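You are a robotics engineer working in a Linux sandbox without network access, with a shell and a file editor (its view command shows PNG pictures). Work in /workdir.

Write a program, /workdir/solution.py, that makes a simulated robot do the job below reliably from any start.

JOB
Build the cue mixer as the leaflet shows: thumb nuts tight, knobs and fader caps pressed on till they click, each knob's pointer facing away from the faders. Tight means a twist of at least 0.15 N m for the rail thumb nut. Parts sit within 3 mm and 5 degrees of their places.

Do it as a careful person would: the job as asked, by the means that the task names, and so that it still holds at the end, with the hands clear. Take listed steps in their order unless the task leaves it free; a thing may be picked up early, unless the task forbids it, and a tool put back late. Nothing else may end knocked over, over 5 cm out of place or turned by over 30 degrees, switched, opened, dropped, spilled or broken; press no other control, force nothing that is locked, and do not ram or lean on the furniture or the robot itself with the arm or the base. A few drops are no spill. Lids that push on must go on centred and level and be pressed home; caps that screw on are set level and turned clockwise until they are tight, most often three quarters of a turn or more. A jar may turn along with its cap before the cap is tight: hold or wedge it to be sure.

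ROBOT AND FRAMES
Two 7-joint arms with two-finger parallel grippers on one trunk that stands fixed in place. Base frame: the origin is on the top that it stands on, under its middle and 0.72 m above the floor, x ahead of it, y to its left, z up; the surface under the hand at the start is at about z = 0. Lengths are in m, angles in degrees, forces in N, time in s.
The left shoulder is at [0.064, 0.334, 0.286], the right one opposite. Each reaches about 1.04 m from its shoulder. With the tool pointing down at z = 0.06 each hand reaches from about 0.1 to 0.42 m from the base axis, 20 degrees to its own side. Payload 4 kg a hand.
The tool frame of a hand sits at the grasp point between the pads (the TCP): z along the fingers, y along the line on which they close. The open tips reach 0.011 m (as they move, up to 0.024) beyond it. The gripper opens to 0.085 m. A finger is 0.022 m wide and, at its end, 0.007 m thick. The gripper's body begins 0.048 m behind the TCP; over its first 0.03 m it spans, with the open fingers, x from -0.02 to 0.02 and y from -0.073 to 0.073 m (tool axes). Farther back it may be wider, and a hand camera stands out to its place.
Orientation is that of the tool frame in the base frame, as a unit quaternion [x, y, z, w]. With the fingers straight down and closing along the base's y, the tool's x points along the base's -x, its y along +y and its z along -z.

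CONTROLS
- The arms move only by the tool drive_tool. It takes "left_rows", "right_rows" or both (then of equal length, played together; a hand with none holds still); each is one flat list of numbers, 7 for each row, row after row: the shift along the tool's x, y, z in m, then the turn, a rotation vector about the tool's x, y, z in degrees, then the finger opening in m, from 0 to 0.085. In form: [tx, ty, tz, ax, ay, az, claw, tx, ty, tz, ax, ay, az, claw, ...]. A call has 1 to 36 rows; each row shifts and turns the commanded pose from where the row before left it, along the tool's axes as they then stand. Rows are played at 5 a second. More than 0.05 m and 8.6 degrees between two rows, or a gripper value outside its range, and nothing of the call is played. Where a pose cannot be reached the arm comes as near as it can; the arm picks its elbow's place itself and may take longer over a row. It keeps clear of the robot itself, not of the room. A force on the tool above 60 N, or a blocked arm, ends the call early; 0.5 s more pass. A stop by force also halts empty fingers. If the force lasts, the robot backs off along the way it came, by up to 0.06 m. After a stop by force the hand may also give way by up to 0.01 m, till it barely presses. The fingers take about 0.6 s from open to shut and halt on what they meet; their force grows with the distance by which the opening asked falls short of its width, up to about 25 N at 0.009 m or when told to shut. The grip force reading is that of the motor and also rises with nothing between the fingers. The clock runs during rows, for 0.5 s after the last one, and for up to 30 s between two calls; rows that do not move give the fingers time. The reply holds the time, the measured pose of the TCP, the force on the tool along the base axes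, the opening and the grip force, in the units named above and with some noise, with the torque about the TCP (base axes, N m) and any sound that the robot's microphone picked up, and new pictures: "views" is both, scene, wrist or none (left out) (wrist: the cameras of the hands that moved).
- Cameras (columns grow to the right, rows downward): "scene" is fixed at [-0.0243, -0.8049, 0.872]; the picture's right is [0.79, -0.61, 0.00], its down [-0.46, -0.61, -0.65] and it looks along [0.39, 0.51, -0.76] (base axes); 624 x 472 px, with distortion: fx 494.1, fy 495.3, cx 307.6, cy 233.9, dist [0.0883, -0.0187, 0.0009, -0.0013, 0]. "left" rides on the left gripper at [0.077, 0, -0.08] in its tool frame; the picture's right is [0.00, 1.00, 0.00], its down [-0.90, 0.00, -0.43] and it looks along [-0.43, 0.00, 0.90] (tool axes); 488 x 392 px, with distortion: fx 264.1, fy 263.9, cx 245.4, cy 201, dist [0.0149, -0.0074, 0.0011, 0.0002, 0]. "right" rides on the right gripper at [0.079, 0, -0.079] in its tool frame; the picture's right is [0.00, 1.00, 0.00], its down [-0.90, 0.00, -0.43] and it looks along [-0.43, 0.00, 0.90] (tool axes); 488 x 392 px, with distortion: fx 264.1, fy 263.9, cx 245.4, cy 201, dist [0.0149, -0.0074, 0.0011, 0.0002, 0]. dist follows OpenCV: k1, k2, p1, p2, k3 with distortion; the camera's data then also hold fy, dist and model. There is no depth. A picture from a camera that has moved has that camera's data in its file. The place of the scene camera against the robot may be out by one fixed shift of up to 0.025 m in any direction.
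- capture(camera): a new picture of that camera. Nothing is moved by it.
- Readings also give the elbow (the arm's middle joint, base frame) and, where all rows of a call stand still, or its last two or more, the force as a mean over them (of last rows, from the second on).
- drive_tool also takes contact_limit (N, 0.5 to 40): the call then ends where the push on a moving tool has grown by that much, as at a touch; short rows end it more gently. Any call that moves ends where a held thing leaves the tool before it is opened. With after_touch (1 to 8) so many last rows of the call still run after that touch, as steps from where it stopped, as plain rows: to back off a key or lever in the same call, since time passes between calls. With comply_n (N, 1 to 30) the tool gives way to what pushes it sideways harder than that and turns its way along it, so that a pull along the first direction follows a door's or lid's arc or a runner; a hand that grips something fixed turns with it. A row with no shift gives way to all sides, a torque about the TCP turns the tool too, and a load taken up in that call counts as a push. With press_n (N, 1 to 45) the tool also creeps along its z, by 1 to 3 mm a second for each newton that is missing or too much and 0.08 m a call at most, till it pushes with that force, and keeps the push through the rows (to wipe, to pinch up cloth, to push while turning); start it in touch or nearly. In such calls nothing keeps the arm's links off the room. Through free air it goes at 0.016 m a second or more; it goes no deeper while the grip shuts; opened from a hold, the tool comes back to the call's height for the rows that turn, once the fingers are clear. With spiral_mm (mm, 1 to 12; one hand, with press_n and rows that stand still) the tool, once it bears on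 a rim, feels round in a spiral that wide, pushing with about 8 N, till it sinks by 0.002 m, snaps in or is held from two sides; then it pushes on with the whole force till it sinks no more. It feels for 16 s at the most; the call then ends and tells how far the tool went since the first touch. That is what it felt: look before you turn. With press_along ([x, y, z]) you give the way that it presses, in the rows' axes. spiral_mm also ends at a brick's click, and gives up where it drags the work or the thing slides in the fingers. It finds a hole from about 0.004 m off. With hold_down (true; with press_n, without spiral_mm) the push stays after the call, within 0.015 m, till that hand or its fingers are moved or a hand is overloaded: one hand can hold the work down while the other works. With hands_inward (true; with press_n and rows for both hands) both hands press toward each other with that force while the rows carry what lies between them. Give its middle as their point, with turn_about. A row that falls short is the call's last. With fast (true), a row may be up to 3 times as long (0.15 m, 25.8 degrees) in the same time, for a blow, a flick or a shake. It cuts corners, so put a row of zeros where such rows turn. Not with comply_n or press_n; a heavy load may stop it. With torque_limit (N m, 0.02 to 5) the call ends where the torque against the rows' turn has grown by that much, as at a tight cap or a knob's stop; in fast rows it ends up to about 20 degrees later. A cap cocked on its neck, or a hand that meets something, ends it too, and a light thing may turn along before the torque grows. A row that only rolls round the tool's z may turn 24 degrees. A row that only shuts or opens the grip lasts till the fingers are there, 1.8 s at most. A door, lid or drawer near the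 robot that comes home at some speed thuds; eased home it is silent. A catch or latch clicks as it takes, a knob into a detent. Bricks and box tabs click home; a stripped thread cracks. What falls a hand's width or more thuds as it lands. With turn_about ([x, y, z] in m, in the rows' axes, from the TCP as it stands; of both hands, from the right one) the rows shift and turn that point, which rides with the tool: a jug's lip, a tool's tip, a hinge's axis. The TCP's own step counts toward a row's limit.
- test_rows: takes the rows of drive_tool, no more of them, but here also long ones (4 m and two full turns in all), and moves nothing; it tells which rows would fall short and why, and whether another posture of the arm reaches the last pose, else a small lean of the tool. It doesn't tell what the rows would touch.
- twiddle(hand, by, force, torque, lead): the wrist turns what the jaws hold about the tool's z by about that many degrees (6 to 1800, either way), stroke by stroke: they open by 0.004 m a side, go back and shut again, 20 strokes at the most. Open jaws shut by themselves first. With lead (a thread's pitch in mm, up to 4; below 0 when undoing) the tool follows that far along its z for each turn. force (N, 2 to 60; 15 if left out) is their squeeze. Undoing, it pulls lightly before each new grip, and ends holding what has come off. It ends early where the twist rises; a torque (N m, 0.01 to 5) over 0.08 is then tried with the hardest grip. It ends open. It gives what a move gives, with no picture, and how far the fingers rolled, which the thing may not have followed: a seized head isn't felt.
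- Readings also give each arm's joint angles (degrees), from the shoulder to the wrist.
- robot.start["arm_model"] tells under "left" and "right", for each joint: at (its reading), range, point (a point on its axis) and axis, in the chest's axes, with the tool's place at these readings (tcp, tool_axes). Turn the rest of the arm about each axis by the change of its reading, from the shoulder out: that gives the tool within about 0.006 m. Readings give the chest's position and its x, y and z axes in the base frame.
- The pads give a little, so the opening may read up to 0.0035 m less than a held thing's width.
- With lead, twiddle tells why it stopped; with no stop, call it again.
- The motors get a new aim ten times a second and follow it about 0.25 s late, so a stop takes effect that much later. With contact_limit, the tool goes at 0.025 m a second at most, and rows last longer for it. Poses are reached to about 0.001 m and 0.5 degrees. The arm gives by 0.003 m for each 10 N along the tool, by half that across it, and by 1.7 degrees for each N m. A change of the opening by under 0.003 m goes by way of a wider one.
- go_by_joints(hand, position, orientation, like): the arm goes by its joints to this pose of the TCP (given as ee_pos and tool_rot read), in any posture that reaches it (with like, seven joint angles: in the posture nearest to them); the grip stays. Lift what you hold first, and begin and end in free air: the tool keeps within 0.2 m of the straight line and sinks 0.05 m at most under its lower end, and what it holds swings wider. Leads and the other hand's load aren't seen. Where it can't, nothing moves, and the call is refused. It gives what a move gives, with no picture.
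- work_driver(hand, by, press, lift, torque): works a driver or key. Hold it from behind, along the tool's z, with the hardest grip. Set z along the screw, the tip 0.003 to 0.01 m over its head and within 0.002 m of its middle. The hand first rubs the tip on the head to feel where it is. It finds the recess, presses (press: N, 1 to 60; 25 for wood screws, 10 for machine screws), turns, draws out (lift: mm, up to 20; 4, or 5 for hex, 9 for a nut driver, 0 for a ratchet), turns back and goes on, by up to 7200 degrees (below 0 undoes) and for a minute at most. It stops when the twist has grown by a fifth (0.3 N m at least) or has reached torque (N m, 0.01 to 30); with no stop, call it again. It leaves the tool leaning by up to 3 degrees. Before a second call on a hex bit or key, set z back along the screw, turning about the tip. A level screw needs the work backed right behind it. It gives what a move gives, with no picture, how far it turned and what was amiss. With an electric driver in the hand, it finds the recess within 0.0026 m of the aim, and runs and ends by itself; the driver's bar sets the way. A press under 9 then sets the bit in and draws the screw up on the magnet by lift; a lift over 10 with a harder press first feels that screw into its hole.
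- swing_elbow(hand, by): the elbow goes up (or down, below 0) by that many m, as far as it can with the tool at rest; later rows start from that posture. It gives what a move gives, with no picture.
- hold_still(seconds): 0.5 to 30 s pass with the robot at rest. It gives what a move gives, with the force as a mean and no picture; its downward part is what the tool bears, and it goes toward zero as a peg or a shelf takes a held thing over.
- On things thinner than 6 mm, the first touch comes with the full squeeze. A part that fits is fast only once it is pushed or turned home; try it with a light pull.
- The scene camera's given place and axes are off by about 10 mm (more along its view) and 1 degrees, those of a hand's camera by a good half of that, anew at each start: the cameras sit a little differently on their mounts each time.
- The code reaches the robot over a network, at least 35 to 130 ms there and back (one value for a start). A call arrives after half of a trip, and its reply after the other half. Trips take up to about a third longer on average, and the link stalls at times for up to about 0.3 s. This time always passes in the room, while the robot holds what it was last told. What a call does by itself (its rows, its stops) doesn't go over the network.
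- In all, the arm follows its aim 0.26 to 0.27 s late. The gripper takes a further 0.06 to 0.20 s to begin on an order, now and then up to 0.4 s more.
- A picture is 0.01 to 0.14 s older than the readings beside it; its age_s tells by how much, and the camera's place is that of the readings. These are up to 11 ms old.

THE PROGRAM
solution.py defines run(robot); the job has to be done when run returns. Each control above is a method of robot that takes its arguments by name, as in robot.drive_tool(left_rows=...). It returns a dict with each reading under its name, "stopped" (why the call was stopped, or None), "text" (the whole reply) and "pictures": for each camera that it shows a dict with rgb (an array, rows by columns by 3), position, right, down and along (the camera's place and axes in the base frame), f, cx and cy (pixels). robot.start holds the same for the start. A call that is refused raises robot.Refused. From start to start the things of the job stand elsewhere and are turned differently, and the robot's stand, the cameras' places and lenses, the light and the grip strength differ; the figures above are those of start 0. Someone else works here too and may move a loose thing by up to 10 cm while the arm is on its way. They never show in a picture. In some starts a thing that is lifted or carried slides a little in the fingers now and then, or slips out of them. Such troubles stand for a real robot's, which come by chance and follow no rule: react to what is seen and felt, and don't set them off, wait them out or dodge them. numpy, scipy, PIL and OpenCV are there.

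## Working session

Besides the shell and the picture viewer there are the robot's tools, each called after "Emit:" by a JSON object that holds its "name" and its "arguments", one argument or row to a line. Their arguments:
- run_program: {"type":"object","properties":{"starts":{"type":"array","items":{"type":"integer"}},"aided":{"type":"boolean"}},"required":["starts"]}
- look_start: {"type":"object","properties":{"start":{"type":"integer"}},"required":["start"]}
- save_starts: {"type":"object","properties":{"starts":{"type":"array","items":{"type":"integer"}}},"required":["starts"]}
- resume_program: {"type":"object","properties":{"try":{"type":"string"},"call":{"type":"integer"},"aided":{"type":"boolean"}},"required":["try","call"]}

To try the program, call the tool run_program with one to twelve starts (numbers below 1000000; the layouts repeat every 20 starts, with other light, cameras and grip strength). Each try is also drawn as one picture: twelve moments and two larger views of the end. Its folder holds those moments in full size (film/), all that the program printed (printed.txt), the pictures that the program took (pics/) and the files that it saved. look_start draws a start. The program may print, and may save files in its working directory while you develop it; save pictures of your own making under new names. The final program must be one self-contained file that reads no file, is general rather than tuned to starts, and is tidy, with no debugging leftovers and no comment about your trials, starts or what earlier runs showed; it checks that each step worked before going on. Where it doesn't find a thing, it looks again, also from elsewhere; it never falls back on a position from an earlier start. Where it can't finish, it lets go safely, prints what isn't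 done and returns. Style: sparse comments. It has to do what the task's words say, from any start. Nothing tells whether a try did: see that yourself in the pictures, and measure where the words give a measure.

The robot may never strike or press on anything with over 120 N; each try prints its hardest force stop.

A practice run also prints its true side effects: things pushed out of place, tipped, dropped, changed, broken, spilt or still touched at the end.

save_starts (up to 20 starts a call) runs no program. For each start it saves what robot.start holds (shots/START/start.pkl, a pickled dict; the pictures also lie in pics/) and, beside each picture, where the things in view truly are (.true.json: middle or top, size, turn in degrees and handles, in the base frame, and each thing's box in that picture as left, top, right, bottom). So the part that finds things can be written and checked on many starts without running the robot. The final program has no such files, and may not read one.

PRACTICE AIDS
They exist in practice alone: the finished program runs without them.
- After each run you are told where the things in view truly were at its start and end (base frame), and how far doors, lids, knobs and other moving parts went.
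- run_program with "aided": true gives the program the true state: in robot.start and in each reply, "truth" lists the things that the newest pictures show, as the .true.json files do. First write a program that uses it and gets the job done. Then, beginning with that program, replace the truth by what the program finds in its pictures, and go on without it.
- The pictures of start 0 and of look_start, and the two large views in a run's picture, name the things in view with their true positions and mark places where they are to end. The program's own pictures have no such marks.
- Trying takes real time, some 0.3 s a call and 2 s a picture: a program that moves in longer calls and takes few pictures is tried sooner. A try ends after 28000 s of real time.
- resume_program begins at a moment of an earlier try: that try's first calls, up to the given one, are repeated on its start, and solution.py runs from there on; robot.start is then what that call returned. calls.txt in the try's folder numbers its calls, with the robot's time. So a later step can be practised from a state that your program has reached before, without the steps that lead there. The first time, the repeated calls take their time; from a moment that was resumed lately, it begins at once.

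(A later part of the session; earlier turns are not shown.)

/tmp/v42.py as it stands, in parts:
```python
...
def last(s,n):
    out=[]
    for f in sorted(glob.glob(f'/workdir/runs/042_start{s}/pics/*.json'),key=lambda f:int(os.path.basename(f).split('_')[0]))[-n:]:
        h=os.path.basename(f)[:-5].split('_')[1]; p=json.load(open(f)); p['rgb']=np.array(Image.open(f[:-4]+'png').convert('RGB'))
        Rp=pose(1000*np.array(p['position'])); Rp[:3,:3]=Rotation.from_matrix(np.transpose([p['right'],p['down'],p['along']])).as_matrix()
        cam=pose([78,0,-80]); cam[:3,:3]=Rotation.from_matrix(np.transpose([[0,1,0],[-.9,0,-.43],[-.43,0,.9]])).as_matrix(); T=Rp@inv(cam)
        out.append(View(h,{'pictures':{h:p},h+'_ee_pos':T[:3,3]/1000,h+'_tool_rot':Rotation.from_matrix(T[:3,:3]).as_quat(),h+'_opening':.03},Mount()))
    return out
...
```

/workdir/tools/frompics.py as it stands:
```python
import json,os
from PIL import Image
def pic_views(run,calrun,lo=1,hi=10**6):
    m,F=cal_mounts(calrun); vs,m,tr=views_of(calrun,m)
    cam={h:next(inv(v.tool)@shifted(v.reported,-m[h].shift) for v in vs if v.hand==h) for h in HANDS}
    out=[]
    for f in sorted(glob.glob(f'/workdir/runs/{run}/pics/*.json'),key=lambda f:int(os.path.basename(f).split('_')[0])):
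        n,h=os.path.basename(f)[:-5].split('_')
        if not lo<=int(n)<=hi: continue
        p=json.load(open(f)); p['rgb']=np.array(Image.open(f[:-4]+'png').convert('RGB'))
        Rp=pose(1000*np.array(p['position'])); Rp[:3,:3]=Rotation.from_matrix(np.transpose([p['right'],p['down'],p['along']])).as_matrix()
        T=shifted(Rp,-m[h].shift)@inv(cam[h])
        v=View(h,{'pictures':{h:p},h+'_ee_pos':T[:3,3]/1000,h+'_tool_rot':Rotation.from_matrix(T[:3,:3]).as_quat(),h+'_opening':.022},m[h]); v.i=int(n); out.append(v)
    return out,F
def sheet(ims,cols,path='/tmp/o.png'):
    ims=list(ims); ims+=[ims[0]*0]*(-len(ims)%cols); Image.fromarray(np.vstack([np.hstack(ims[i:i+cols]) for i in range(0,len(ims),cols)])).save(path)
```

```bash
cd /workdir; sed 's/042_start/044_start/; s/^FR=.*/FR={180:(533,-90,-79),181:(351,-207,-42),182:(309,-336,-1),183:(212,-22,-6),184:(309,312,-87),185:(286,317,80),186:(429,330,178),187:(319,317,-91),188:(310,317,0),189:(417,-285,177)}/' /tmp/v42.py > /tmp/v44.py && timeout 40 python3 /tmp/v44.py; ls -la /tmp/o.png solution.py
```

```text
-rw-r--r-- 1 agent agent 2006594 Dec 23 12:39 /tmp/o.png
-rw-r--r-- 1 agent agent  106529 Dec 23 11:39 solution.py
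```

View /tmp/o.png

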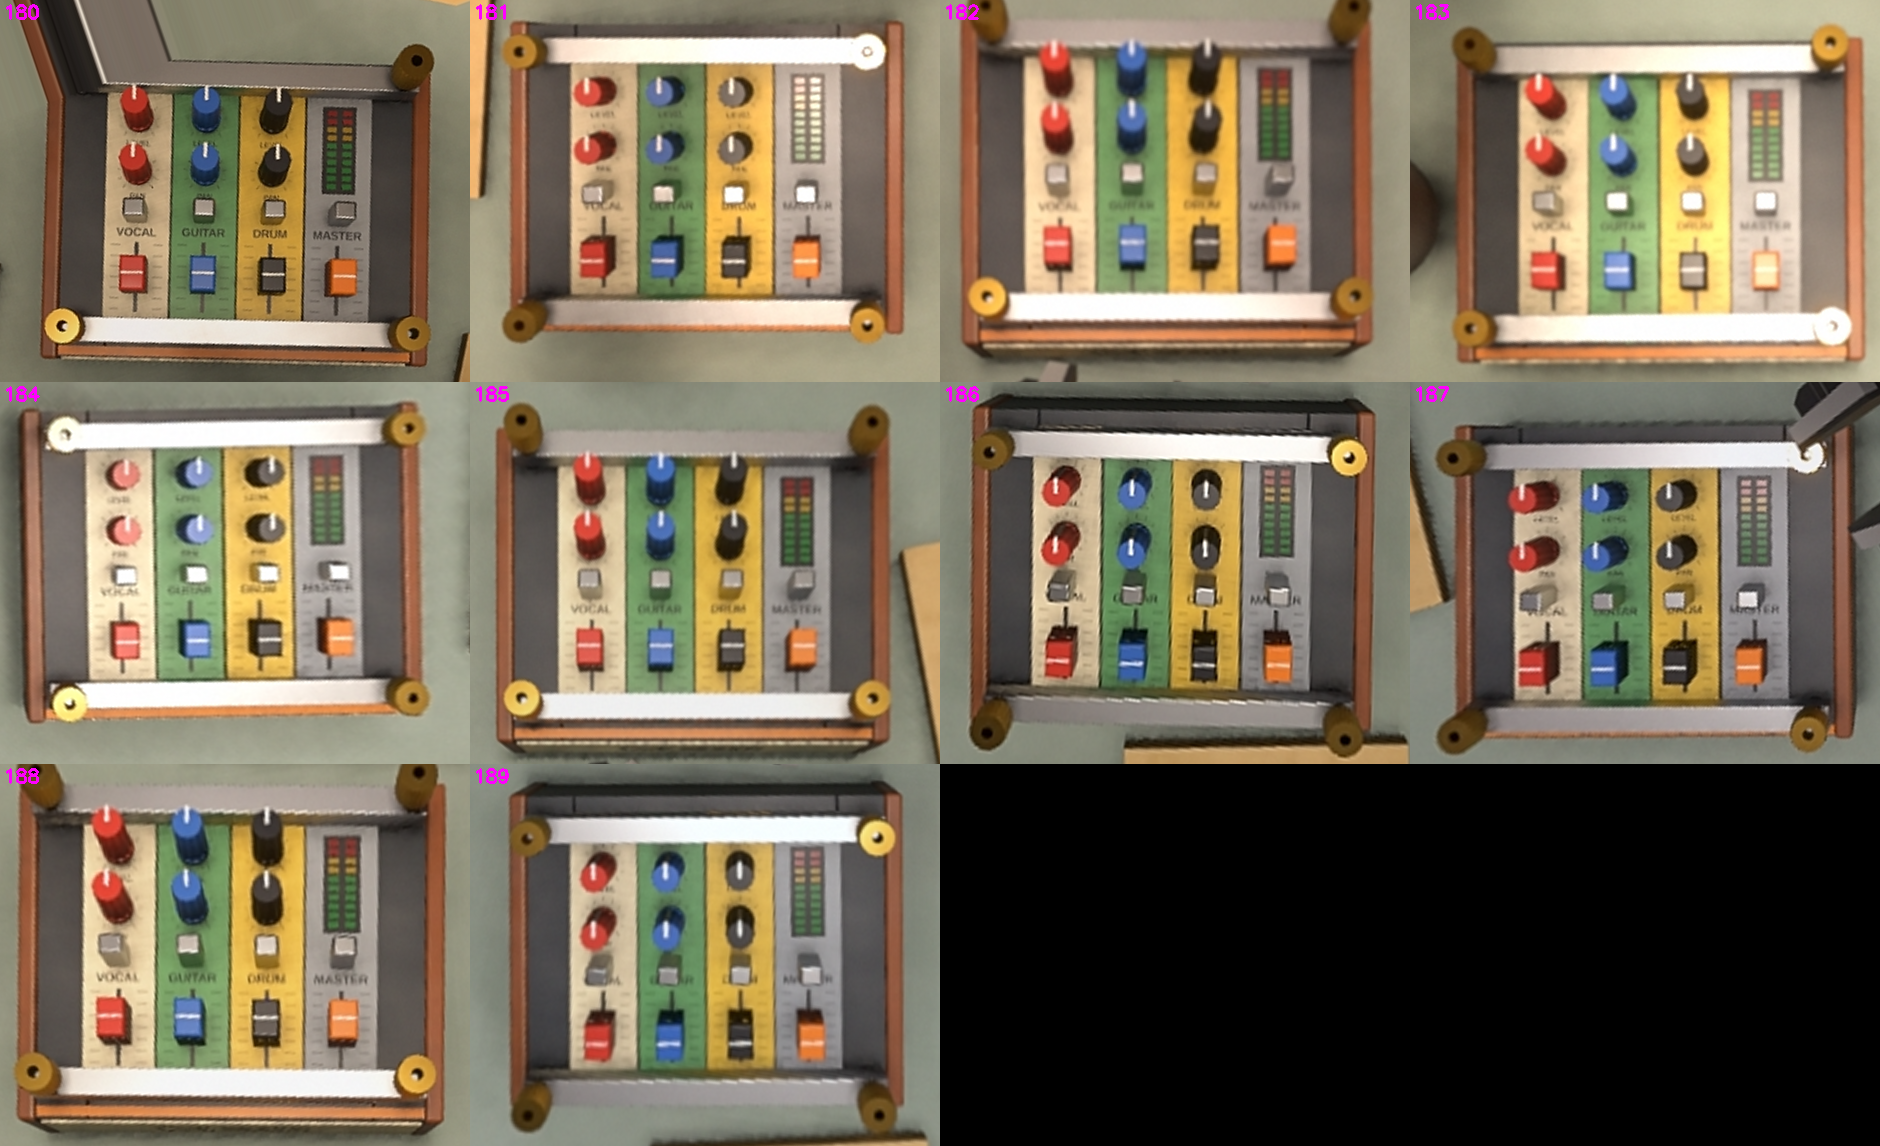

